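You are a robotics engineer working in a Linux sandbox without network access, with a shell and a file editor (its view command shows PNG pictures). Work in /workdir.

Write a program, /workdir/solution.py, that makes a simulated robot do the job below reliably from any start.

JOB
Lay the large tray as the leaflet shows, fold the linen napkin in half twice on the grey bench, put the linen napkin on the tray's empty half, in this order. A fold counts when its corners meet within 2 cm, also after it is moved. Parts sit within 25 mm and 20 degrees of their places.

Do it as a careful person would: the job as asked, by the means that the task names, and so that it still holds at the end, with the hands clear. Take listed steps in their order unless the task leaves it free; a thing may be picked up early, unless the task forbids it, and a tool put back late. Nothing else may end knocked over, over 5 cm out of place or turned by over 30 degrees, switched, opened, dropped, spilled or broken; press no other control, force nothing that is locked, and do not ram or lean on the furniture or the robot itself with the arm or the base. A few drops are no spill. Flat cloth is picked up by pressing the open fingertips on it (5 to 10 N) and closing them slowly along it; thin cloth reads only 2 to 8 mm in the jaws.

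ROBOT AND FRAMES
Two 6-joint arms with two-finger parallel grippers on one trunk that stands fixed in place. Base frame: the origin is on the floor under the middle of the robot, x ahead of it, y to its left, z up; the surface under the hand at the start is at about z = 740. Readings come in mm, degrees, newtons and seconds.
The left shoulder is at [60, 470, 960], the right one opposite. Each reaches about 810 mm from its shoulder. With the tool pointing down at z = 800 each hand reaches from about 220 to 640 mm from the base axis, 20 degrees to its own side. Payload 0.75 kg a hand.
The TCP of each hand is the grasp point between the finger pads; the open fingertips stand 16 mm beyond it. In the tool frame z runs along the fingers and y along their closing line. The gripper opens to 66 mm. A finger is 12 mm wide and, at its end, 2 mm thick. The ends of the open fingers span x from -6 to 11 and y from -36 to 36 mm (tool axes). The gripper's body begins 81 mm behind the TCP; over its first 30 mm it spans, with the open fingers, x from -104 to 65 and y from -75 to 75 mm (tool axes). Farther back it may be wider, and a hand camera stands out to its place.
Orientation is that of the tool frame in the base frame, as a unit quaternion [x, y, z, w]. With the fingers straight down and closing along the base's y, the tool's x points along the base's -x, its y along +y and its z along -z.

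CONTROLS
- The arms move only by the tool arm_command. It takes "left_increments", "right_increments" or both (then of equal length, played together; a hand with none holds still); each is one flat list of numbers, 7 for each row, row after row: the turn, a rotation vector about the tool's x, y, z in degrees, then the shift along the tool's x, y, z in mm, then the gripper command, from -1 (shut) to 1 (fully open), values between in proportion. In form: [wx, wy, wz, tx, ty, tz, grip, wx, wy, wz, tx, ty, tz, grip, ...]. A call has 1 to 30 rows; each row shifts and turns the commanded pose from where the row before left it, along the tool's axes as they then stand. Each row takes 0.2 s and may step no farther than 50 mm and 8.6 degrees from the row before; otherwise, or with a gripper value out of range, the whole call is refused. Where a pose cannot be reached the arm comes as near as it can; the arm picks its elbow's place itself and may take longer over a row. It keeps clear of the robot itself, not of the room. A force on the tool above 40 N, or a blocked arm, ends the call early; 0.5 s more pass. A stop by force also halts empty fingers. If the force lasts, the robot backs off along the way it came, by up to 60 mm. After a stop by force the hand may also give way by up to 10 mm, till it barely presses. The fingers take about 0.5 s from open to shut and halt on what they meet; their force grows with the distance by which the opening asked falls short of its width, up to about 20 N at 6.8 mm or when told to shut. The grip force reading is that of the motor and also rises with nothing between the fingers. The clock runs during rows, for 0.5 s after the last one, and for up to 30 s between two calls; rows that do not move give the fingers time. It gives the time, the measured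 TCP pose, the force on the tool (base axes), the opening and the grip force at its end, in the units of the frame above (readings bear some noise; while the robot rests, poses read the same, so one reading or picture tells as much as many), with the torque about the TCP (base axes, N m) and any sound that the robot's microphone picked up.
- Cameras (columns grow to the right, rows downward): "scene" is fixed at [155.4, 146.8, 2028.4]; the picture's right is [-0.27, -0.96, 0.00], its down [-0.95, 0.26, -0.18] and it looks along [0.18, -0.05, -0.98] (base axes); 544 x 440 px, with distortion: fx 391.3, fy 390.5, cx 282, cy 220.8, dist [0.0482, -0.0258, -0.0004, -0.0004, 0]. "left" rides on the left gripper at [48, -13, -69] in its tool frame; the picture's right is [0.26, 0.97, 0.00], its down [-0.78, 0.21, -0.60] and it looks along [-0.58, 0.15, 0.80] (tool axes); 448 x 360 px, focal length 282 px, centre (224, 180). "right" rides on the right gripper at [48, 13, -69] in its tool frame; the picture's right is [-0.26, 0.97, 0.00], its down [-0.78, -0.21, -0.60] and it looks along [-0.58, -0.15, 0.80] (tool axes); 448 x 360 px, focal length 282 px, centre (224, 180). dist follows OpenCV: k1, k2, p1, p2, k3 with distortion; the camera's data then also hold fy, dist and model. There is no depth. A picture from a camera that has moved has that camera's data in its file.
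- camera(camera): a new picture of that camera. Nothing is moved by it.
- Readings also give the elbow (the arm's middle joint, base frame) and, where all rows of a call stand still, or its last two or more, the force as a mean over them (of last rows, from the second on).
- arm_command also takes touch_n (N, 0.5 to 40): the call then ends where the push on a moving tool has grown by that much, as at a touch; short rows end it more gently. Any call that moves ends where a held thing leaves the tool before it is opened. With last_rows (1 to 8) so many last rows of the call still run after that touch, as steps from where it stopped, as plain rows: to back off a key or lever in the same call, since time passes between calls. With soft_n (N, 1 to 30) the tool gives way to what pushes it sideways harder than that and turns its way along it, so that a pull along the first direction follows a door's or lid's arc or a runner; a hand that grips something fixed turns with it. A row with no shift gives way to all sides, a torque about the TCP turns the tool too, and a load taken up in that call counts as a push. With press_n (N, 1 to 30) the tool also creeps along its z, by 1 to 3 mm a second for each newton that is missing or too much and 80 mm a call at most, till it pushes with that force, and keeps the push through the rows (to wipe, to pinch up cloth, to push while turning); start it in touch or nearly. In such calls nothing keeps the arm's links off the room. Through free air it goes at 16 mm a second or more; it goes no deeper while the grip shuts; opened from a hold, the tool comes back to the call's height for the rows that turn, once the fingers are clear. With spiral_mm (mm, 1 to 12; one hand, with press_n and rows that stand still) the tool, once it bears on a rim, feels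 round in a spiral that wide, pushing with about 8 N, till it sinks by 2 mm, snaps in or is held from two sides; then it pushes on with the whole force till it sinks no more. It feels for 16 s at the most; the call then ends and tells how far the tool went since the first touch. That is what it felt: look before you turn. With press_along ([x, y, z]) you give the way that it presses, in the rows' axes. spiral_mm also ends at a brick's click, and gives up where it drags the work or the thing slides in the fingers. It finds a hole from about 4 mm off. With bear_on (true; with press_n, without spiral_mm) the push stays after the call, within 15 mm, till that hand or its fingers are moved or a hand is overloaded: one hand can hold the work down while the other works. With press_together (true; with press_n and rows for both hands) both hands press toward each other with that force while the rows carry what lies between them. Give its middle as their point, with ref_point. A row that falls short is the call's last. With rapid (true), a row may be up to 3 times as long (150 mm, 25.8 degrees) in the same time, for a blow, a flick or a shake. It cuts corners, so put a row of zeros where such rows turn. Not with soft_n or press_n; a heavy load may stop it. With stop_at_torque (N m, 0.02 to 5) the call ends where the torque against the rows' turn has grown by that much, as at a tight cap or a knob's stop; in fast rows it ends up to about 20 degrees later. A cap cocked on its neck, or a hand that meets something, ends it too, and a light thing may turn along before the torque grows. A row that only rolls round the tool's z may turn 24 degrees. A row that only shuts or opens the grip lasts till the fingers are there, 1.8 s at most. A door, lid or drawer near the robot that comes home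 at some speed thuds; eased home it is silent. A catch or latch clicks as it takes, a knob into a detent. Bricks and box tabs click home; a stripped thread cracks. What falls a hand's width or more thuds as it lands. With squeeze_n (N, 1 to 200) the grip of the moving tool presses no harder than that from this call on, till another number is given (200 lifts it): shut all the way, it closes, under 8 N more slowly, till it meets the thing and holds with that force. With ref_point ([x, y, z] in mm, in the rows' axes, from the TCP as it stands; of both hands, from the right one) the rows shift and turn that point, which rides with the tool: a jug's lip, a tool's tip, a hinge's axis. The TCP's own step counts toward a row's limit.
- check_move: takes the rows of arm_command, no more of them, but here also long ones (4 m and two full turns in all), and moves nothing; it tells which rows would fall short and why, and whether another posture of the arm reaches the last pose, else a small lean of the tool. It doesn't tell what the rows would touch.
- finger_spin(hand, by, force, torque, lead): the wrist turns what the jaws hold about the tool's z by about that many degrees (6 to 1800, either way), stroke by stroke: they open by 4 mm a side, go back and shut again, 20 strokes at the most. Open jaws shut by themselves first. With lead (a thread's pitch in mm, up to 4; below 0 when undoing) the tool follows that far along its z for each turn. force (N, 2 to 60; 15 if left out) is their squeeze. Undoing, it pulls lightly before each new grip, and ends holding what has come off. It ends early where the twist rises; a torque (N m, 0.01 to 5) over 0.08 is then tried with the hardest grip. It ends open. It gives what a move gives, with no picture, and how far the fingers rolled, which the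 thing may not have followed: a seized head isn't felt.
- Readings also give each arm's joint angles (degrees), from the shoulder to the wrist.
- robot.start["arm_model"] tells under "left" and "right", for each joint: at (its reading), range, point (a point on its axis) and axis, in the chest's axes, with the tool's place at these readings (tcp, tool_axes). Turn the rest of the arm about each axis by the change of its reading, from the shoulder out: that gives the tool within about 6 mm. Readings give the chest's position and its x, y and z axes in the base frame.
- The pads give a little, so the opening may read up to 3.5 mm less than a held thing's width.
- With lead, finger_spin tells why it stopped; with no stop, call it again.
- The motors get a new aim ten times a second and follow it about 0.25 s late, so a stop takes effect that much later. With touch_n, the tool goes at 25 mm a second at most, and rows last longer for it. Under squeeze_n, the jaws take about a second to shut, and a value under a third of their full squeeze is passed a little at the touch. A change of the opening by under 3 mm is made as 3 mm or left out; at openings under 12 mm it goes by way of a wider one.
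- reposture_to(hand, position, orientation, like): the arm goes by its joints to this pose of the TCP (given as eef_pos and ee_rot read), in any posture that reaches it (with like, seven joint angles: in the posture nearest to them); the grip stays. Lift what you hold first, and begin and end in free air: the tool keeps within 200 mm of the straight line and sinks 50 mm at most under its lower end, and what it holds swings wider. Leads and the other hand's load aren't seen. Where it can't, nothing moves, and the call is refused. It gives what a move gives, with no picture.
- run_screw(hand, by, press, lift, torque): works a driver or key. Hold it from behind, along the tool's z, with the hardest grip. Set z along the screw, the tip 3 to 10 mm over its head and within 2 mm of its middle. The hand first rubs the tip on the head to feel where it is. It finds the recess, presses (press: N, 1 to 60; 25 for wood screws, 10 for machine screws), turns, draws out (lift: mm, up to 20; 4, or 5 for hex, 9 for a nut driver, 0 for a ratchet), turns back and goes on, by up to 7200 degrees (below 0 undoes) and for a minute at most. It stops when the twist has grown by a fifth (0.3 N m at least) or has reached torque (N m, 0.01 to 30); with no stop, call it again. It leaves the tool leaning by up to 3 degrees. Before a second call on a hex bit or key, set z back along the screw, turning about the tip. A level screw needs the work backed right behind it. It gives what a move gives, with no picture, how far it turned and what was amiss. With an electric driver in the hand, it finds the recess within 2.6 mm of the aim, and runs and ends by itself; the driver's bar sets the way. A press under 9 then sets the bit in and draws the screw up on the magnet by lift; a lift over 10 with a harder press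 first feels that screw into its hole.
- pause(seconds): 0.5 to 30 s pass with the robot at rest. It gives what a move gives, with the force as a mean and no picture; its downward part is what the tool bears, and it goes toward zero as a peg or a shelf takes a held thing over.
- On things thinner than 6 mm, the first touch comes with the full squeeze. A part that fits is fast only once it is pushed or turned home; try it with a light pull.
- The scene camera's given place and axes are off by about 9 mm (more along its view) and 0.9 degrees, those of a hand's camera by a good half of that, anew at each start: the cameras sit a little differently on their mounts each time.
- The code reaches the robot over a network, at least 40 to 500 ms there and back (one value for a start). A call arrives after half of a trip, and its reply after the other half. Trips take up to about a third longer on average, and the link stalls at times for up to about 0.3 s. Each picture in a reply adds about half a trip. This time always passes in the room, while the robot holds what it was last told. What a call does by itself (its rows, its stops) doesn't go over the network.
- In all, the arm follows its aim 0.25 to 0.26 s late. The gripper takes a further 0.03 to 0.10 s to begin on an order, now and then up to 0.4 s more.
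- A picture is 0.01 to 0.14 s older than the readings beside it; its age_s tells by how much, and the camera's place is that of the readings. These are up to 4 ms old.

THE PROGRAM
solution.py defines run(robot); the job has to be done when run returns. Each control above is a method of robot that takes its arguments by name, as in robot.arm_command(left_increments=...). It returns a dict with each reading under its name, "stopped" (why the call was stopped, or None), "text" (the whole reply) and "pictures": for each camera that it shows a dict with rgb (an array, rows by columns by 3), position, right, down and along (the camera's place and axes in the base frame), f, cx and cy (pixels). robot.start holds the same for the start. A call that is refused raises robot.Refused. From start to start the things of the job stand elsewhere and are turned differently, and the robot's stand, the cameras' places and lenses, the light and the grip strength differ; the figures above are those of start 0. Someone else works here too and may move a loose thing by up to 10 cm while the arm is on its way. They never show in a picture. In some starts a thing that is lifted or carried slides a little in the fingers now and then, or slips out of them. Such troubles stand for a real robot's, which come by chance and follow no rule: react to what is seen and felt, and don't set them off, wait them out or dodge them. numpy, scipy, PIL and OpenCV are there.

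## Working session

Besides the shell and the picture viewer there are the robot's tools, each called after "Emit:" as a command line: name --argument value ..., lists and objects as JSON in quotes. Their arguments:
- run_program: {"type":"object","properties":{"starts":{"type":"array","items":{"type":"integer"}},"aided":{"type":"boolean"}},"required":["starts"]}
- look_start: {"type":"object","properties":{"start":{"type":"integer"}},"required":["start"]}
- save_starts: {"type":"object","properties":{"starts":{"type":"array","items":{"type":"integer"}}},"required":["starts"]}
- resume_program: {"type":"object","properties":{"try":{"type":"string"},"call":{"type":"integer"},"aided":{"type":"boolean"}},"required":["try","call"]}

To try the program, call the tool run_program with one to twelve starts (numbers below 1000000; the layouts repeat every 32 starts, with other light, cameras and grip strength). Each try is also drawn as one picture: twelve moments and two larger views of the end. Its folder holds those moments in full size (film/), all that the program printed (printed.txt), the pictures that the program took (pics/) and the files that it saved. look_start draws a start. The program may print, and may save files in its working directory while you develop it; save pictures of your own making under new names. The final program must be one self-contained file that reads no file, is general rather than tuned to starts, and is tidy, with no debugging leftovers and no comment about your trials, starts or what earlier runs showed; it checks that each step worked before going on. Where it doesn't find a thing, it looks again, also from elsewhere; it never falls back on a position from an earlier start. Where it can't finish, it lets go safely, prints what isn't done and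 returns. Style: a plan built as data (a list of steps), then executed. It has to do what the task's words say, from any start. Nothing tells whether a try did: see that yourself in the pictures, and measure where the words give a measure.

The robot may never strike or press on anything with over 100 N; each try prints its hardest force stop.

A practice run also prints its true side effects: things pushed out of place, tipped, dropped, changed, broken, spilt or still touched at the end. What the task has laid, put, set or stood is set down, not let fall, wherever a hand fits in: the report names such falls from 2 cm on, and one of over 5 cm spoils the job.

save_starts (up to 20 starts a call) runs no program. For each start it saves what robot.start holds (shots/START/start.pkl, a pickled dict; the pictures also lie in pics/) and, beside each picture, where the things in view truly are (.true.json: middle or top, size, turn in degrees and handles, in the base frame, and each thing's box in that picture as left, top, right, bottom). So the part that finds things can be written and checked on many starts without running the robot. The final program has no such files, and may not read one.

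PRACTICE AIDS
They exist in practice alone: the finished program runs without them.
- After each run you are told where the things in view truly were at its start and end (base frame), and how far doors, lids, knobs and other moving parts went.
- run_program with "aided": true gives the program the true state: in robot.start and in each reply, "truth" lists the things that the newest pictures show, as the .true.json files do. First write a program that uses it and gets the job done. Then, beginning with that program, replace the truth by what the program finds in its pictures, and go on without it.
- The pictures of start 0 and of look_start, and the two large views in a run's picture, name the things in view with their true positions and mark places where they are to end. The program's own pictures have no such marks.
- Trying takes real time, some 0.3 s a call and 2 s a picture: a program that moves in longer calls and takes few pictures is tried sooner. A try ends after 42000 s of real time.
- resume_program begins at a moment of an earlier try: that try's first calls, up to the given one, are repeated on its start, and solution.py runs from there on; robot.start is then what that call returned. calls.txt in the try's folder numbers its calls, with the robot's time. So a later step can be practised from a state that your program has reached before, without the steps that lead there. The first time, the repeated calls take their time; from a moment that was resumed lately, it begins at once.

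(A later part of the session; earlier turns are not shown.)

```bash
cd /workdir && cat src/d_table.py src/e_dishes.py
```

```text
def park_pose(arm):
    return vec(200, arm.shoulder[1], 1060), tool(0)


def viewpoint(arm, target, blocks, distance, swing, pitch):
    """A pose from which the hand's camera has the target in the open part of its picture."""
    toward = heading(target - arm.shoulder)
    turned, lean, farther = combos((0, -20, 20, -40, 40), range(-25, 60, 5), (0, 50, 100))
    axes = spin(np.cross(Z, polar(toward)), -lean) @ tool(toward + swing + turned, pitch)
    position = target - axes @ unit(arm.mount[1] @ vec(0, -0.15, 1)) * (distance + farther[:, None]) - axes @ arm.mount[0]
    eases = np.minimum(ease(arm, position, axes, blocks) - 3, (position[:, 2] - BENCH_Z - 60) / 4)
    best = np.argmax(np.minimum(eases, ENOUGH) - np.abs(turned) / 20 - np.abs(lean) / 10 - farther / 25)
    return position[best], axes[best]


class Table:
    """What is known about the bench and the things on it, and the ways of looking at them."""

    MIDDLE, REACH = vec(540, -80, BENCH_Z), (310, 660)

    def __init__(self, rig):
        self.rig = rig
        self.tray, self.leaflet, self.saucer, self.cup, self.holder, self.napkin = Tray(), Leaflet(), Saucer(), Cup(), Holder(), Napkin()
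        self.sachet = Sachet(self.holder)
        self.solids = self.leaflet, self.tray, self.saucer, self.cup, self.sachet, self.holder
        self.front = None

    def blocks(self, but=None):
        return [block for thing in self.solids if thing is not but and thing.centre is not None for block in thing.blocks()]

    def level(self, thing, point):
        """The height of what the thing would stand on at this point."""
        tray, saucer = self.tray, self.saucer
        on_tray = thing is not tray and tray.centre is not None and tray.blocks()[0].beside(point) < 0
        on_saucer = thing is self.cup and saucer.centre is not None and gap(point, saucer.centre) < 45
        return BENCH_Z + tray.floor * on_tray + saucer.well * on_saucer

    def free_spots(self, thing):
        """Spots between the arms that have room for the thing, the handiest first."""
        spots = grid((430, 0), (140, 240), 20.0, BENCH_Z)
        radius = thing.size[0] / 2 + 25 * (thing is self.cup)
        room = np.min([spots[:, 0] - self.front, *[block.beside(spots) for block in self.blocks(thing)]], axis=0) - radius
        reach = np.max([gap(spots, arm.shoulder) for arm in self.rig.arms], axis=0)
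        off_cloth = np.minimum(self.napkin.blocks()[0].beside(spots), radius)
        chosen = [spot for spot in [self.tray.spot(-85, 0)] if gap(spot, self.rig.left.shoulder) < 700]
        for index in np.argsort(np.abs(reach - 600) / 3 - np.minimum(room, 60) - np.maximum(off_cloth, 0) / 2):
            if room[index] > 8 and all(gap(spots[index], spot) > 70 for spot in chosen):
                chosen.append(spots[index])
        return chosen[:8]

    def park(self, *arms):
        away = {arm: park_pose(arm) for arm in arms if np.linalg.norm(arm.pose[0] - park_pose(arm)[0]) > 30}
        if away:
            self.rig.travel(away, self.blocks(), rest=2)

    def send(self, arm, pose, opening=66):
        """Takes one hand to a pose in free air, with the other one out of its way."""
        self.park(self.rig.other(arm))
        arm.grip = opening / 33 - 1
        for _ in range(2):
            if not self.rig.travel({arm: pose}, self.blocks(), rest=3):
                return
            self.rig.move(arm, arm.pose[0] + Z * 40)
        raise Trouble(f"the {arm.name} hand met something on its way")

    def look_at(self, point, distance, swing, pitch):
        """A view of the point from the hand that is to work there."""
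        arm = self.rig.right if gap(point, self.rig.right.shoulder) < 700 or point[1] < 0 else self.rig.left
        self.send(arm, viewpoint(arm, point, self.blocks(), distance, swing, pitch))
        return self.rig.look(arm)

    def overview(self):
        self.park(*self.rig.arms)
        return self.rig.look()

    def see(self, thing, view, around, reach):
        return thing.see(view, around, reach, lambda point: self.level(thing, point))

    def spots(self, thing, view, around, reach):
        """Whether the view shows where the thing is, if not yet all about it."""
        before = thing.centre
        self.see(thing, view, around, reach)
        return thing.centre is not before

    def search(self, thing, overview):
        """Looks for a thing all over the bench: in the overview, then from the hands."""
        if self.spots(thing, overview, self.MIDDLE, self.REACH):
            return
        for x, y in ((640, -330), (420, -330), (640, 0), (420, 0), (640, 330), (420, 330)):
            point = vec(x, y, BENCH_Z)
            if self.spots(thing, self.look_at(point, 480, 0, thing.pitches[0]), point, 280):
                return
        raise Trouble(f"the {thing.name} is nowhere to be seen")

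    def locate(self, thing):
        """Takes a close look at a thing, from other sides too, and searches for it if it has gone."""
        TAG[0] = "locate " + thing.name  # dev
        for again in (False, True):
            if again:
                self.search(thing, self.overview())
            for swing, pitch in zip((0, 35, -35), thing.pitches):
                view = self.look_at(thing.centre + Z * thing.height / 2, thing.distance, swing, pitch)
                if self.see(thing, view, thing.centre, 130):
                    report(self, thing)  # dev
                    return
        raise Trouble(f"the {thing.name} cannot be made out")


class Sighting:
    """The napkin's edges in an uncalibrated picture, with the joint angles at which a hand took it."""

    def __init__(self, rig, arm, napkin):
        self.arm, self.angles = arm, arm and arm.angles
        self.view = rig.picture(arm.name if arm else "scene")
        score, centre, yaw = fit(self.view, napkin.edges(), grid(napkin.centre, 130, 20, BENCH_Z), np.arange(0, 90.0, 6), 24, 24)
        self.clear = score > 0.35
        if self.clear:
            points, outs = sides(napkin.outline(centre, napkin.yaw + wrap(yaw - napkin.yaw, 90)), 30)
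            self.trace = register(self.view, napkin.brightness(self.view), points, np.cross(Z, outs), 32)[1]
            self.clear = np.sort(self.trace.good.reshape(4, -1).sum(1))[1] > 5 and self.trace.good.sum() > 45
        note("sighting", score, centre, yaw, self.clear)  # dev

    def calibrated(self, errors):
        return self.arm.calibrated(self.view, self.angles, errors) if self.arm else self.view.shifted(errors)


def fingertips(arm):
    """Points in the tool frame on the outline that the open fingertips show the hand's camera, and the way along it."""
    far = vec((-5.9, 33, -2), (-2.0, 33, 16.2), (8.1, 33, 16.2), (13.9, 33, -2))
    near = vec((15.0, -33, -2), (8.1, -33, 16.4), (-2.3, -33, 16.5), (-4.2, -33, -2))
    starts, ends = (np.r_[far[part], near[part]] * vec(1, arm.side, 1) for part in (slice(0, 3), slice(1, 4)))
    t = np.linspace(0.2, 0.8, 6)[:, None, None]
    return (starts + (ends - starts) * t).reshape(-1, 3), np.tile(unit(ends - starts) * arm.side, (6, 1))


def fit_calibration(rig, napkin, sightings):
    """Joint offsets, camera mounts, the scene camera's place and the napkin's; and each sighting's misfit in pixels."""
    spread = np.r_[np.tile([0.7, 0.3, 0.3, 2.5, 1.5, 3, 5, 5, 5, 0.4, 0.4, 0.4], 2), 6, 6, 10, 0.6, 0.6, 0.6]
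    own = {rig.left: slice(0, 12), rig.right: slice(12, 24), None: slice(24, 30)}
    views = {arm: [s.view for s in sightings if s.arm is arm] for arm in rig.arms}
    fingers = {}

    def misfits(x):
        points = sides(napkin.outline(napkin.centre + vec(*x[30:32], 0), napkin.yaw + x[32]), 30)[0]
        return ([s.trace.misfit(s.calibrated(x[own[s.arm]]), points) for s in sightings]
                + [trace.misfit(arm.mounted(views[arm][0], x[own[arm]]), fingertips(arm)[0]) for arm, trace in fingers.items()])

    def solve(x):
        return least_squares(lambda x: np.concatenate([*misfits(x), x[:30] / spread]), x, loss="soft_l1").x

    x = solve(np.zeros(33))
    note("napkin only", x, [round(np.sqrt(np.mean(m ** 2)), 2) for m in misfits(x)])  # dev
    for arm in rig.arms:
        brightest = np.max([cv2.GaussianBlur(view.rgb.mean(2), (0, 0), 0.7) for view in views[arm]], axis=0)
        trace = register(arm.mounted(views[arm][0], x[own[arm]]), brightest, *fingertips(arm), 6)[1]
        if trace.good.sum() > 27:
            fingers[arm] = trace
    x = solve(x)
    note("with fingers", x, [round(np.sqrt(np.mean(m ** 2)), 2) for m in misfits(x)], [int(t.good.sum()) for t in fingers.values()])  # dev
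    return x, vec(*[np.sqrt(np.mean(m ** 2)) for m in misfits(x)[:len(sightings)]])


def calibrate(table):
    """Finds the errors of both arms and of all cameras from pictures of the napkin lying still."""
    rig, napkin = table.rig, table.napkin
    for _ in range(3):
        overview = table.overview()
        table.search(napkin, overview)
        table.spots(table.leaflet, overview, table.MIDDLE, table.REACH)
        table.park(*rig.arms)
        TAG[0] = "calibrate"  # dev
        sightings = [Sighting(rig, None, napkin)]
        for arm in rig.arms:
            for swing, pitch in ((0, 28), (60, 0), (0, 0), (-60, 0), (20, -18)):
                table.send(arm, viewpoint(arm, napkin.centre, table.blocks(), 400, swing * arm.side, pitch))
                sightings.append(Sighting(rig, arm, napkin))
        table.park(*rig.arms)
        first, last = sightings[0], Sighting(rig, None, napkin)
        if first.clear and last.clear and np.median(np.linalg.norm(first.trace.pixels - last.trace.pixels, axis=1)) > 1.5:
            continue
        sightings = [s for s in sightings if s.clear]
        while all(sum(s.arm is arm for s in sightings) > 2 for arm in rig.arms):
            x, misfits = fit_calibration(rig, napkin, sightings)
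            if misfits.max() < 0.7:
                rig.left.errors, rig.right.errors, rig.scene_error = x[:12], x[12:24], x[24:30]
                napkin.centre, napkin.yaw = napkin.centre + vec(*x[30:32], 0), napkin.yaw + x[32]
                return
            del sightings[misfits.argmax()]
    raise Trouble("the pictures of the napkin do not agree")


def survey(table):
    """Finds every thing, and the front edge of the bench."""
    TAG[0] = "survey"  # dev
    overview = table.overview()
    strip = grid((250, 0), (80, 200), 5.0, BENCH_Z).reshape(33, -1, 3)
    light = np.percentile(np.nan_to_num(sample(overview.colours["light"], overview.project(strip))), 35, axis=1)
    table.front = max(strip[np.argmax(np.cumsum(np.sign(np.median(light[-8:]) - 1.2 - light))), 0, 0] + 2.5, 190)
    note("front", table.front)  # dev
    for thing in table.solids[:-1]:
        table.search(thing, overview)
    table.locate(table.leaflet)
    table.locate(table.tray)


def lower(rig, arm, pose, touch):
    """Takes a held thing down to the pose, or as far as it goes; a single stop may be just the joints' friction."""
    stalls = 0
    while stalls < 2:
        before = arm.pose[0]
        if not rig.follow({arm: [pose]}, step=6, swing=2.5, rest=2, touch_n=touch):
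            break
        stalls = stalls + 1 if np.linalg.norm(arm.pose[0] - pose[0]) > np.linalg.norm(before - pose[0]) - 3 else 0
        note("touch", arm.pose[0] - pose[0], arm.force, stalls, rig.reply["stopped"])  # dev


def hold_eases(arm, thing, holds, centre, yaws, blocks):
    """The ease of each hold (second axis) on a thing at this centre with each heading (first axis)."""
    return ease(arm, *in_frame(holds, centre, yaws[:, None, None]), blocks, thing.parting).min(-1)


class Transfer:
    """One hand's way of taking a thing to a place."""

    def __init__(self, arm, thing, goal, yaws, blocks):
        self.arm, self.thing, self.goal, self.start = arm, thing, goal, (thing.centre, thing.yaw)
        (taken, liking), (laid, _) = thing.holds(), thing.holds(laid=True)
        taking, putting = hold_eases(arm, thing, taken, thing.centre, vec(thing.yaw), blocks), hold_eases(arm, thing, laid, goal, yaws, blocks)
        ends, turns = np.minimum(taking, putting), wrap(yaws - thing.yaw)
        merit = (np.minimum(taking, ENOUGH) + np.minimum(putting, ENOUGH)) / 2 + liking - np.abs(turns)[:, None] / 120
        pick, detour, bulge = combos(np.argsort(-merit - np.minimum(ends, 5), axis=None)[:24], (0, 1), range(-150, 151, 50))
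        yaw, hold = np.unravel_index(pick.astype(int), merit.shape)
        turns = turns[yaw] - 360 * detour * np.sign(turns[yaw])
        t = np.linspace(0, 1, 13)[:, None, None]
        across = np.cross(Z, polar(heading(goal - thing.centre)))
        centres = thing.centre + (goal - X * thing.dock - thing.centre) * t + across * bulge[:, None] * 4 * t * (1 - t)
        lifted, lowered = [[part[hold, 3] for part in poses] for poses in (taken, laid)]
        swing = turn_of(np.swapaxes(lifted[1], 1, 2) @ lowered[1])
        way = in_frame((lifted[0] + (lowered[0] - lifted[0]) * t, lifted[1] @ np.array([turn(swing * share) for share in t])),
                       centres, thing.yaw + turns * t[..., 0])
        passed = [block for block in blocks if block.top > BENCH_Z + 20 and block.beside(np.array([thing.centre, goal])).min() > 0]
        room = [(block.beside(centres[1:-1]).min(0) - thing.girth + 4) / 2 for block in passed]
        passing = np.min([ease(arm, *way, blocks, thing.parting).min(0), *room], axis=0)
        smooth = np.abs(np.diff(arm.joints(*way), axis=0)).max((0, 2)) < 45
        eases = np.where(smooth, np.minimum(ends[yaw, hold], passing), -99)
        best = np.argmax(np.minimum(eases, 6) + np.minimum(passing, 12) / 2 + merit[yaw, hold] - detour - np.abs(bulge) / 100)
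        note("passing", passing[best], ends[yaw, hold][best], bulge[best], detour[best])  # dev
        self.ease, self.yaw = eases[best], yaws[yaw[best]]
        self.taking = list(zip(*in_frame([part[hold[best]] for part in taken], *self.start)))
        self.way = list(zip(*[part[:, best] for part in way]))
        self.putting = list(zip(*in_frame([part[hold[best]] for part in laid], goal, self.yaw)))

    def run(self, rig):
        """Goes on from the hover pose; whatever happens, it ends with an empty hand above the bench."""
        arm, thing = self.arm, self.thing
        (hover, near, hold, lifted), (clear, away, laid, _) = self.taking, self.putting
        stopped = rig.follow({arm: [hover, near]}, step=20) or rig.follow({arm: [hold]}, step=7)
        if not stopped:
            rig.jaws([arm], 0, rest=4, squeeze_n=thing.squeeze)
        snap(rig, "shut", arm.name); show(rig, "shut", arm)  # dev
        if stopped or not thing.widths[0] < arm.width < thing.widths[1]:
            return self.let_go(rig, near, hover)
        thing.standing = False
        stopped = rig.follow({arm: [lifted]}, step=9, swing=3, rest=0) or rig.follow({arm: self.way[1:]}, step=22, swing=5)
        snap(rig, "over", arm.name); show(rig, "over", arm)  # dev
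        if stopped:
            position, axes = arm.pose
            thing.centre = at_height(position, BENCH_Z)
            if arm.width > thing.widths[0] and arm.grip_force > 2:
                lower(rig, arm, (at_height(position, hold[0][2]), axes), thing.touch)
            return self.let_go(rig, (arm.pose[0] - axes[:, 2] * 25, axes), (position - axes[:, 2] * 50 + Z * 30, axes))
        lower(rig, arm, laid, thing.touch)
        snap(rig, "down", arm.name); show(rig, "down", arm)  # dev
        thing.centre, thing.yaw = self.goal, self.yaw
        return self.let_go(rig, away, clear)

    def let_go(self, rig, *poses):
        rig.jaws([self.arm], self.thing.parting, squeeze_n=200)
        rig.follow({self.arm: poses[:1]}, step=8, rest=0)
        rig.follow({self.arm: poses[1:]}, step=20, rest=0)


def plan_transfer(table, thing, goal, yaw, direct):
    """The transfer that takes a thing to its goal or, where no hand reaches both, to a spot where the other takes over."""
    rig, blocks = table.rig, table.blocks(thing)
    yaws = yaw + np.arange(0, 360, thing.symmetry)
    giver, taker = (min(rig.arms, key=lambda arm: gap(arm.shoulder, point)) for point in (thing.centre, goal))
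    best = Transfer(taker, thing, goal, yaws, blocks)
    rating = best.ease + 4.5 * (direct or giver is taker)
    holds, turns = thing.holds(laid=True)[0], thing.yaw + np.arange(0, 360, 30)
    at_goal = hold_eases(taker, thing, holds, goal, yaws, blocks).max(0)
    for spot in table.free_spots(thing):
        if rating > 5:
            break
        onward = np.minimum(hold_eases(taker, thing, holds, spot, turns, blocks), np.minimum(at_goal + 3, ENOUGH)).max(1)
        if onward.max() > rating:
            first = Transfer(giver, thing, spot, turns[onward > onward.max() - 1], blocks)
            if min(first.ease, onward.max()) > rating:
                best, rating = first, min(first.ease, onward.max())
    if best.ease < 0:
        raise Trouble(f"no hand can take the {thing.name} from where it is")
    return best


def still_there(thing, view):
    score, centre, _ = thing.find(view, thing.centre, 115)
    note("hover", thing.name, score, centre - thing.centre if score else None)  # dev
    return score > 0.08 and gap(centre, thing.centre) < 9


def bring(table, thing, goal, yaw):
    """Sets a thing at its place, and corrects it till it is seen to sit there."""
    rig, doubted, direct = table.rig, None, thing is table.sachet
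    for attempt in range(10):
        table.locate(thing)
        off, askew = gap(thing.centre, goal), abs(wrap(thing.yaw - yaw, thing.symmetry)) * (len(thing.yaws) > 1 or thing is table.cup)
        note("bring", thing.name, thing.centre, thing.yaw, "goal", goal, "off", off, askew)  # dev
        leeway = max(0, attempt - 3)
        if off < thing.tolerance + leeway and askew < 11 + leeway:
            return
        transfer = plan_transfer(table, thing, goal, yaw, direct)
        note("plan", thing.name, transfer.arm.name, transfer.goal, transfer.yaw, "ease", transfer.ease, "tool", transfer.taking[2][1][:, 2].round(2).tolist(), transfer.putting[2][1][:, 2].round(2).tolist())  # dev
        table.send(transfer.arm, transfer.taking[0], thing.opening)
        TAG[0] = "hover " + thing.name  # dev
        if still_there(thing, rig.look(transfer.arm)) or doubted is not None and gap(doubted, thing.centre) < 4:
            transfer.run(rig)
            doubted, direct = None, direct or transfer.goal is not goal
        else:
            doubted = thing.centre
    raise Trouble(f"the {thing.name} does not sit at its place")
```

```bash
cd /workdir && cat src/f_cloth.py src/f_zdev.py src/g_plan.py
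```

```text
def tip_pose(point, axes):
    """The tool pose that puts the fingertips' lowest corners on cloth lying at the point."""
    corner = np.clip(axes[..., 2, :1] * -60, -6, 6)
    return point - axes[..., 0] * corner - axes[..., 2] * (TIP + 1.5), axes


def tip_of(pose):
    return pose[0] - tip_pose(np.zeros(3), pose[1])[0]


def leaning(direction, degrees):
    """The turn that moves a hand's body toward the direction."""
    return spin(np.cross(Z, direction), degrees)


def press(rig, poses, force):
    """Presses the fingertips on at the poses, tilted just as these say."""
    for push in (1.0, force):
        for arm in poses:
            arm.push = push
        rig.follow({arm: [pose] for arm, pose in poses.items()}, step=3, touching=True)
    for _ in range(3):
        tilts = {arm: np.degrees(axes[2, 1] - arm.pose[1][2, 1]) for arm, (_, axes) in poses.items()}
        note("tilts", np.array(list(tilts.values())).round(2).tolist())  # dev
        if max(map(abs, tilts.values())) < 0.25:
            break
        rows = {}
        for arm, tilt in tilts.items():
            position, axes = arm.aim
            turned = leaning(unit(at_height(axes[:, 1], 0)), -tilt - 0.1 * np.sign(tilt) if abs(tilt) > 0.15 else 0) @ axes
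            rows[arm] = [(position + (axes - turned)[:, 2] * TIP, turned, arm.grip)] * 2
        rig.send(rows)


def pinch(rig, poses, opening, force):
    """Presses the open fingertips on the cloth and closes them slowly along it; tells whether all hands hold it."""
    for arm in poses:
        arm.grip = opening / 33 - 1
    for height, step in ((30, 20), (12, 8), (5, 5)):
        rig.follow({arm: [(p + Z * height, axes)] for arm, (p, axes) in poses.items()}, step=step)
    note("above", *[(tip_of(arm.pose) - tip_of(pose)) for arm, pose in poses.items()])  # dev
    for _ in range(3):
        press(rig, poses, force)
        before = {arm: arm.pose for arm in poses}  # dev
        if not rig.jaws(poses, *np.arange(opening - 4, 12, -4), 0):
            break
        opening = min(arm.width for arm in poses)
        for arm in poses:
            arm.grip = opening / 33 - 1
    note_pinch(rig, poses, before)  # dev
    for arm in poses:
        arm.push = 0.0
    return all(0.7 < arm.width < 10 for arm in poses)


def give_up_pinch(rig, poses):
    rig.follow({arm: [(p + Z * 5, axes)] for arm, (p, axes) in poses.items()}, step=5)
    rig.jaws(poses, 16)
    rig.follow({arm: [(p + Z * 80 + Y * arm.side * 30, axes)] for arm, (p, axes) in poses.items()}, step=12)


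def hover(table, poses, sure):
    """Takes the hands over their poses on the napkin and corrects these by what each one sees; None if it has moved."""
    rig, napkin, apart = table.rig, table.napkin, 100 - gap(*[p for p, _ in poses.values()]) / 2 if len(poses) > 1 else 0
    table.park(*[arm for arm in rig.arms if arm not in poses])
    for arm in sorted(poses, key=lambda arm: gap(arm.pose[0], napkin.centre)):
        position, axes = poses[arm]
        arm.grip = 1.0
        rig.travel({arm: (position + Z * 130 + Y * arm.side * max(apart, 0), axes)}, table.blocks(), rest=3)
    corrected = {}
    for arm, (position, axes) in poses.items():
        TAG[0] = "hover napkin"  # dev
        tip = tip_of((position, axes))
        seen = napkin.as_seen(rig.look(arm), tip)
        if seen is None and not sure:
            return None
        corrected[arm] = position if seen is None else position + seen - tip, axes
    return corrected


class Fold:
    """A fold that both hands make: they pinch up its line near both ends, let the halves hang and lay them down."""

    def __init__(self, half, inset, opening, glide, low, taut, lays):
        self.half, self.inset, self.opening, self.glide, self.low, self.taut = half, inset, opening, glide, low, taut
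        self.lays = np.transpose(combos(*lays))
        self.ridge = opening / 2
        self.drop = NAPKIN_SIDE / 2 - self.ridge - 5
        self.run = self.drop - 30 + glide
        pitches = np.arange(-8.0, 49, 4)
        self.pitches = pitches[hull(*tip_pose(np.zeros(3), tool(0, pitches)))[..., 0].max(-1) < half - 6]

    def pose(self, arm, middle, angle, pitch, lean=0.0, half=None):
        """A hand's pose at its end of the line, which runs from the right hand toward angle."""
        axes = spin(polar(angle), lean) @ tool(angle + 90 + 90 * arm.side, pitch)
        return tip_pose(middle + polar(angle) * (half or self.half) * arm.side, axes)

    def eases(self, arm, middles, angles, leans, blocks):
        """The ease of each line (first axis) with each pitch (second) and lean (third)."""
        pose = self.pose(arm, middles[:, None, None], angles[:, None, None], self.pitches[:, None], leans)
        return ease(arm, *pose, blocks, self.opening / 2)

    def prospect(self, rig, middles, creases, blocks):
        """How easily both hands would pinch napkins with these middles whose creases lie toward these headings."""
        return np.min([self.eases(arm, middles, creases + 180, vec(0), blocks).max((1, 2)) for arm in rig.arms], axis=0)

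    def plan(self, table, following):
        """Sets the line, chooses where to lay the fold down with an eye on the following step, and each hand's tilts."""
        rig, corners, blocks = table.rig, table.napkin.corners, table.blocks()
        self.angle = heading(corners[0] - corners[1] + corners[3] - corners[2]) + 90
        self.middle = at_height(corners[:2].mean(0), BENCH_Z) - polar(self.angle) * (self.inset + self.half)
        ends, aheads = at_height(self.lays, BENCH_Z), polar(self.lays[:, 2])
        area = np.stack([ends + aheads * forward + np.cross(Z, aheads) * side * (self.half + 16)
                         for forward in np.linspace(15 - self.run, self.ridge + 10, 4) for side in np.linspace(-1, 1, 7)], 1)
        free = np.min([area[..., 0] - table.front + 8] + [block.beside(area) for block in blocks], axis=(0, 2)) > 8
        if not free.any():
            raise Trouble("there is no room to lay the napkin down")
        ends, aheads = ends[free], aheads[free]
        angles, tops = wrap(heading(aheads), 180) + 90, ends - aheads * self.run + Z * (self.drop + 12)
        leans = np.arange(-30.0, 31, 10)
        signed = leans * np.sign(aheads[:, :1])
        worst = np.minimum(following.prospect(rig, ends - aheads * (NAPKIN_SIDE / 4 - self.ridge), heading(aheads), blocks), ENOUGH)
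        score, choices, index = 0, {}, np.arange(len(ends))
        for arm in rig.arms:
            high = self.eases(arm, tops, angles, signed[:, None], blocks) + 4
            low = np.minimum(*(self.eases(arm, ends + aheads * k + Z * 5, angles, signed[:, None], blocks) for k in (0, self.ridge + 10))) + 4
            first = self.eases(arm, self.middle[None], vec(self.angle), vec(0), blocks)
            each = np.minimum(np.minimum(first, high.max(-1, keepdims=True)), np.minimum(low, ENOUGH))
            liking = np.minimum(leans, 21) / 10 - np.abs(self.pitches[:, None] - 14) / 30
            pitch, lean = np.unravel_index((each + liking).reshape(len(ends), -1).argmax(1), liking.shape)
            start = (np.minimum(high[index, pitch], ENOUGH) + leans / 10).argmax(1)
            choices[arm] = np.c_[self.pitches[pitch], signed[index, start], signed[index, lean]]
            worst, score = np.minimum(worst, each[index, pitch, lean]), score + liking[pitch, lean] + leans[start] / 15
        best = np.argmax(worst + score)
        note("plan fold", self.middle, self.angle, "to", ends[best], angles[best], *[choices[arm][best] for arm in rig.arms], "ease", worst[best])  # dev
        if worst[best] < 0:
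            raise Trouble("the hands cannot fold the napkin from where it lies")
        self.top, self.end, self.end_angle, self.ahead = tops[best], ends[best], angles[best], aheads[best]
        self.hands = {arm: choices[arm][best] for arm in rig.arms}
        return {arm: self.pose(arm, self.middle, self.angle, hand[0]) for arm, hand in self.hands.items()}

    def run_through(self, rig, napkin):
        """With the line pinched, lifts it till the halves hang, trails them down on the bench and lets go."""
        tips = [tip_of(arm.pose) for arm in rig.arms]
        middle, half = at_height(np.mean(tips, axis=0), BENCH_Z), gap(*tips) / 2 + self.taut
        angle, up = self.angle + wrap(heading(tips[0] - tips[1]) - self.angle), at_height(middle, self.top[2])
        top, end, ahead, last = self.top, self.end, self.ahead, self.end_angle

        def go(keys, half=half, **options):
            """The stage of a key (middle, angle, stage) runs from 0 at the pinch over 1 at the top to 2 at the end."""
            return rig.follow({arm: [self.pose(arm, middle, angle, pitch, np.interp(stage, (0, 1, 2), (0, high, low)), half)
                                     for middle, angle, stage in keys] for arm, (pitch, high, low) in self.hands.items()}, **options)
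        go([(middle + Z * 25, angle, 0)], step=10)
        note("REL up", *[a.width for a in rig.arms], rig.reply["stopped"])  # dev
        if min(arm.width for arm in rig.arms) < 0.7:
            go([(middle + Z * 5, angle, 0)], step=10)
            rig.jaws(rig.arms, 16)
            go([(middle + Z * 80, angle, 0)], half + 30, step=12)
            return False
        go([(up + (top - up) * t, angle + (last - angle) * t, t) for t in np.linspace(0, 1, 7)], step=18, swing=5, rest=3)
        snap(rig, "hang", "right"); note("REL hang", *[a.width for a in rig.arms], rig.reply["stopped"])  # dev
        go([(top + ahead * self.glide - Z * 32, last, 1.3), (top + ahead * (self.glide + 35) - Z * 66, last, 1.6),
            (end - ahead * 8 + Z * (self.low + 5), last, 2), (end + Z * self.low, last, 2)], step=14)
        note("REL laid", *[a.width for a in rig.arms], rig.reply["stopped"]); snap(rig, "laid", "right"); cloth(rig, "laid")  # dev
        rig.jaws(rig.arms, 14)
        go([(end + ahead * (self.ridge + 10) + Z * z, last, 2) for z in (self.low, 40)], step=10, rest=0)
        go([(end + ahead * (self.ridge + 10) + Z * 100, last, 2)], max(half, 100), step=20, rest=0)
        napkin.folds += 1
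        napkin.centre, napkin.yaw = end - ahead * (NAPKIN_SIDE / 4 - self.ridge), heading(ahead) + 90 * (2 - napkin.folds)
        return True


class Drag:
    """One hand draws the folded napkin along by a creased edge, so that the layers stay together."""

    OPENING, DEPTH = 44, 34

    def __init__(self, edge, aside):
        self.edge, self.aside = edge, aside
        self.own = spin(Z, edge) @ vec(50, (62 - aside) * (1 if edge else -1), 0)

    @staticmethod
    def poses(points, yaws, sides, pitches, leans):
        return tip_pose(points, leaning(polar(yaws), leans) @ tool(yaws + sides, pitches))

    def prospect(self, rig, middles, creases, blocks):
        """How easily a hand would take napkins with these middles whose second creases lie toward these headings."""
        grips = middles + spin(Z, creases) @ self.own
        sides, pitches = combos((-90, 90), range(-8, 41, 8))
        return np.max([ease(arm, *self.poses(grips[:, None], creases[:, None] + self.edge, sides, pitches, 4), blocks, 30).max(1)
                       for arm in rig.arms], axis=0)

    def track(self, napkin, grip, goal, arrival):
        """Points for the fingertips that leave the napkin's middle at the goal, and its heading at each of them."""
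        lead, first = gap(grip, napkin.centre), heading(grip - napkin.centre)
        t = np.linspace(0, 1, 49)[:, None]
        goal = goal - polar(arrival) * 22
        end, span = goal + polar(arrival) * lead, gap(goal, napkin.centre)
        for _ in range(3):
            marks = grip, grip + polar(first) * span * 0.15, end - polar(arrival) * span * 0.6, end
            points = sum(mark * share for mark, share in zip(marks, ((1 - t) ** 3, 3 * t * (1 - t) ** 2, 3 * t * t * (1 - t), t ** 3)))
            middles = [napkin.centre]
            for point in points[1:]:
                middles.append(point + polar(heading(middles[-1] - point)) * lead)
            end = end + at_height(goal - middles[-1], 0)
        turns = np.unwrap(heading(points - middles), period=360) - first
        left = np.cumsum(gap(points[1:], points[:-1])[::-1])[::-1]
        points[:, 2] = np.minimum(grip[2] + (left[0] - np.r_[left, 0]) * 0.8, goal[2] + np.minimum(6 + np.r_[left, 0] * 0.6, 32))
        return points[::4], napkin.yaw + turns[::4]

    def plan(self, table, goal):
        napkin, corners, blocks = table.napkin, table.napkin.corners, table.blocks()
        grip = at_height(corners[3] + unit(corners[2 if self.edge else 0] - corners[3]) * self.aside, table.level(napkin, napkin.centre) + 2)
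        grip -= polar(napkin.yaw + self.edge) * (self.DEPTH - self.OPENING / 2)
        sides, first, last, lean = combos((-90, 90), range(-32, 41, 8), range(-32, 41, 8), (10, 20, 30))
        options = []
        for arrival in [heading(self.own) - 8]:
            points, yaws = self.track(napkin, grip, goal, arrival)
            t = np.linspace(0, 1, len(points))[:, None]
            pitches, leans = first + (last - first) * t, np.interp(t, (0, 0.2), (4, 10)) + (lean - 10) * t
            poses = self.poses(points[:, None], yaws[:, None] + self.edge, sides, pitches, leans)
            for arm in table.rig.arms:
                smooth = np.abs(np.diff(arm.joints(*poses), axis=0)).max((0, 2)) < 90
                eases = np.where(smooth, ease(arm, *poses, blocks, 30).min(0), -99)
                merits = np.minimum(eases, 6) - np.abs(pitches - 8).mean(0) / 30 + lean / 15
                best = merits.argmax()
                options.append((merits[best], eases[best], arm, list(zip(poses[0][:, best], poses[1][:, best])), yaws[-1]))
                note("option", arrival, arm.name, eases[best], sides[best], first[best], last[best], lean[best], yaws[-1])  # dev
        _, easiest, self.arm, self.path, self.yaw = max(options, key=lambda option: option[0])
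        if easiest < 0:
            raise Trouble("no hand can draw the napkin onto the tray")
        self.goal = goal
        return {self.arm: self.path[0]}

    def run_through(self, rig, napkin):
        arm, (position, axes) = self.arm, self.path[-1]
        stopped = rig.follow({arm: self.path[1:]}, step=16)
        note("REL drawn", arm.width, stopped); snap(rig, "drawn", arm.name); cloth(rig, "drawn")  # dev
        held = arm.width > 0.7 and not stopped
        position, axes = (position, axes) if held else arm.pose
        rig.jaws([arm], 14)
        rig.follow({arm: [(position + polar(self.yaw + self.edge) * 24 + Z * z, axes) for z in (2, 80)]}, step=10)
        if held:
            napkin.centre, napkin.yaw = self.goal, self.yaw
        return held


import pickle, traceback
np.set_printoptions(precision=1, suppress=True, linewidth=220)
LOG = []; NOTES = []; TAG = ['']; VARIANT = dict(w2=54, arrivals=(-45, -135)); A = np.array
def note(*a):
    NOTES.append(' '.join(str(round(float(x), 2)) if isinstance(x, (float, np.floating)) else str(x).replace('np.float64', '') for x in a))
def thing(truth, name):
    return next((t for t in truth or [] if t['name'] == name), None)
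def _picture(self, name):
    r = self.robot.camera(camera=name); pic = r['pictures'][name]; self.truth = r.get('truth')
    LOG.append(dict(tag=TAG[0], cam=name, pic=pic, truth=self.truth, t=r.get('time_s'), scene_error=self.scene_error.copy(), arms={a.name: copy.deepcopy(a.__dict__) for a in self.arms}))
    note('pic', len(LOG) - 1, name, TAG[0], r.get('time_s'))
    return View(pic)
Rig.picture = _picture
def snap(rig, tag, *cams):
    TAG[0] = tag
    for c in cams: rig.picture(c)
    TAG[0] = ''
def show(rig, tag, *arms):
    for a in arms:
        note(f"{tag} {a.name[0]} t={rig.reply['time_s']} pos {a.pose[0]} lag {a.aim[0] - a.reading[0]} {turn_of(a.aim[1] @ a.reading[1].T)} F {a.force} w {a.width} g {rig.reply[a.name + '_finger_force']} stop {rig.reply['stopped']}")
def dev(main):
    def run(robot):
        try: main(robot)
        except Exception: NOTES.append(traceback.format_exc()); print('CRASH', traceback.format_exc()[-300:])
        pickle.dump(LOG, open('log.pkl', 'wb')); pickle.dump(CALLS, open('calls.pkl', 'wb')); open('notes.txt', 'w').write('\n'.join(NOTES) + '\n')
    return run
def cloth(rig, tag=''):
    t = thing(rig.truth, 'linen napkin')
    if t:
        c = np.array(t['own_corners']); note('  napkin', tag, c.astype(int).tolist(), t['top_z'], t['lies_open'], np.array(t['corners'])[:, :2].astype(int).tolist()); return c
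NAMES = {'tray': 'large wooden tray', 'saucer': 'green saucer', 'cup': 'green cup', 'napkin': 'linen napkin'}
def true_place(truth, name):
    t = thing(truth, NAMES.get(name, name))
    if not t: return None
    c, yaw = A(t['centre']), t.get('yaw', 0.); standing = name == 'sugar sachet' and 80 < t['tilt'] < 100
    if name == 'cup': c = c - polar(yaw) * 16.5
    elif name not in ('saucer', 'napkin'): yaw += 90
    return at_height(c, 740 if standing or name == 'napkin' else t['foot_top_z'][0]), yaw, standing
def report(table, th):
    p = true_place(table.rig.truth, th.name)
    if p: note('ERR', th.name, th.centre - p[0], round(wrap(th.yaw - p[1], th.symmetry)) if th.name not in ('saucer', 'napkin') else '')
    if th.name == 'napkin': cloth(table.rig, 'seen')
def note_pinch(rig, poses, before):
    for arm, pose in poses.items():
        across = pose[1][:, 1] * np.sign(pose[1][:, 1] @ (pose[0] - arm.shoulder))
        note("REL pinch", arm.name[0], "level", *[round(np.degrees(p[1][:, 1] @ across * p[1][2, 1]), 1) for p in (before[arm], arm.pose)], "shift", *[round((tip_of(p) - tip_of(pose)) @ across, 1) for p in (before[arm], arm.pose)], "z", round(tip_of(before[arm])[2] - 740, 1), "F", round(arm.force[2]), "w", arm.width, rig.reply["stopped"])
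def begin(table):
    k = int(abs(table.rig.robot.start['pictures']['scene']['position'][0] * 10)); vary(k); note('VARIANT', VARIANT)
def vary(k): pass
def done(table, name):
    extra = ''
    if 'napkin' in name and 'calib' not in name:
        t = thing(table.rig.truth, 'linen napkin')
        if t:
            c = A(t['own_corners']); d = np.linalg.norm(c[:, None] - c, axis=2)
            extra = np.sort(d, 1)[:, 1].round().tolist() if table.napkin.folds == 1 else round(d.max())
    note('RESULT', name, table.rig.reply['time_s'], extra)
CALLS = []
_send = Rig.send
def _logged(self, rows, **options):
    before = {a.name: a.aim for a in self.arms}; out = _send(self, rows, **options)
    CALLS.append(dict(tag=TAG[0], options=options, reply={k: v for k, v in self.reply.items() if k not in ('pictures', 'text', 'truth')}, arms={a.name: copy.deepcopy(a.__dict__) for a in self.arms}, moved=[a.name for a in rows]))
    if out and 'touch_n' not in options: note('STOP', self.reply['time_s'], out, [(a.name, a.pose[0].round().tolist(), a.force.round().tolist()) for a in rows])
    return out
Rig.send = _logged


def take_napkin(table, action, aim, opening, force):
    """Pinches the napkin where the action's plan says, looking again and trying again where that is needed."""
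    napkin, doubted = table.napkin, None
    for _ in range(6):
        poses = hover(table, action.plan(table, aim), doubted is not None and gap(doubted, napkin.centre) < 4)
        doubted = None if poses else napkin.centre
        if poses:
            held = pinch(table.rig, poses, opening, force)
            snap(table.rig, "pinch", *[arm.name for arm in poses]); cloth(table.rig, "pinch")  # dev
            if not held:
                give_up_pinch(table.rig, poses)
            elif action.run_through(table.rig, napkin):
                return table.locate(napkin)
            opening = max(opening, 56)
        table.locate(napkin)
    raise Trouble("the napkin cannot be picked up")


def fold(table, action, following):
    table.locate(table.napkin)
    take_napkin(table, action, following, action.opening, 11)


def put_napkin(table, action, right, back):
    table.locate(table.tray)
    table.locate(table.napkin)
    goal = table.tray.spot(right, back)
    take_napkin(table, action, goal, action.OPENING, 5)
    note("RESULT carry", table.napkin.centre - goal, table.napkin.yaw)  # dev
    if gap(table.napkin.centre, goal) > 25:
        raise Trouble("the napkin lies off the middle of the tray's empty half")


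def set_saucer(table, right, back):
    bring(table, table.saucer, table.tray.spot(right, back), 0)


def set_cup(table, turned):
    bring(table, table.cup, table.saucer.centre + Z * 4, table.tray.yaw + turned)


def lay_sachet(table, right, back, turned):
    """The sachet goes a little farther forward where the saucer would leave no room for a finger."""
    goal, backward = table.tray.spot(right, back), polar(table.tray.yaw)
    goal -= backward * np.clip(117 - (table.saucer.centre - goal) @ backward, 0, 10)
    bring(table, table.sachet, goal, table.tray.yaw + turned)


def make_plan():
    first = Fold(half=124, inset=16, opening=40, glide=60, low=7, taut=1,
                 lays=(range(360, 461, 20), range(-120, 161, 20), (-115, -105, -95, -85, -75, -65)))
    second = Fold(half=48, inset=13, opening=VARIANT["w2"], glide=100, low=13, taut=2,
                  lays=(range(380, 501, 15), range(-60, 161, 20), (-15, 0, 15)))
    drag = Drag(*VARIANT["grip"])
    return [
        ("calibrate the arms and the cameras", calibrate),
        ("find the things on the bench", survey),
        ("set the saucer on the tray", set_saucer, 88, 39),
        ("set the cup on the saucer", set_cup, 180),
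        ("lay the sugar sachet in front of the saucer", lay_sachet, 86, -79, 90),
        ("fold the napkin in half", fold, first, second),
        ("fold the napkin in half again", fold, second, drag),
        ("put the napkin on the tray's empty half", put_napkin, drag, -83, 0),
    ]


def let_go_safely(table):
    """Sets down whatever a hand still holds and takes both hands clear."""
    rig = table.rig
    for arm in rig.arms:
        arm.push = 0.0
        position, axes = arm.pose
        if arm.grip < -0.9 and arm.width > 0.7:
            lower(rig, arm, (at_height(position, BENCH_Z + 25), axes), 8)
            rig.jaws([arm], arm.width + 12, squeeze_n=200)
        if position[2] < BENCH_Z + 120:
            rig.move(arm, at_height(arm.pose[0], BENCH_Z + 140), step=15)
    table.park(*rig.arms)


@dev  # dev
def run(robot):
    table = Table(Rig(robot))
    begin(table)  # dev
    plan = make_plan()
    for index, (name, step, *details) in enumerate(plan):
        try:
            step(table, *details)
            done(table, name)  # dev
        except (Trouble, robot.Refused) as reason:
            print(f"Could not {name}: {reason}.")
            print("Not done:", "; ".join(entry[0] for entry in plan[index:]) + ".")
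            note("TROUBLE", name, reason)  # dev
            break
    let_go_safely(table)
    snap(table.rig, "final", "scene")  # dev
```

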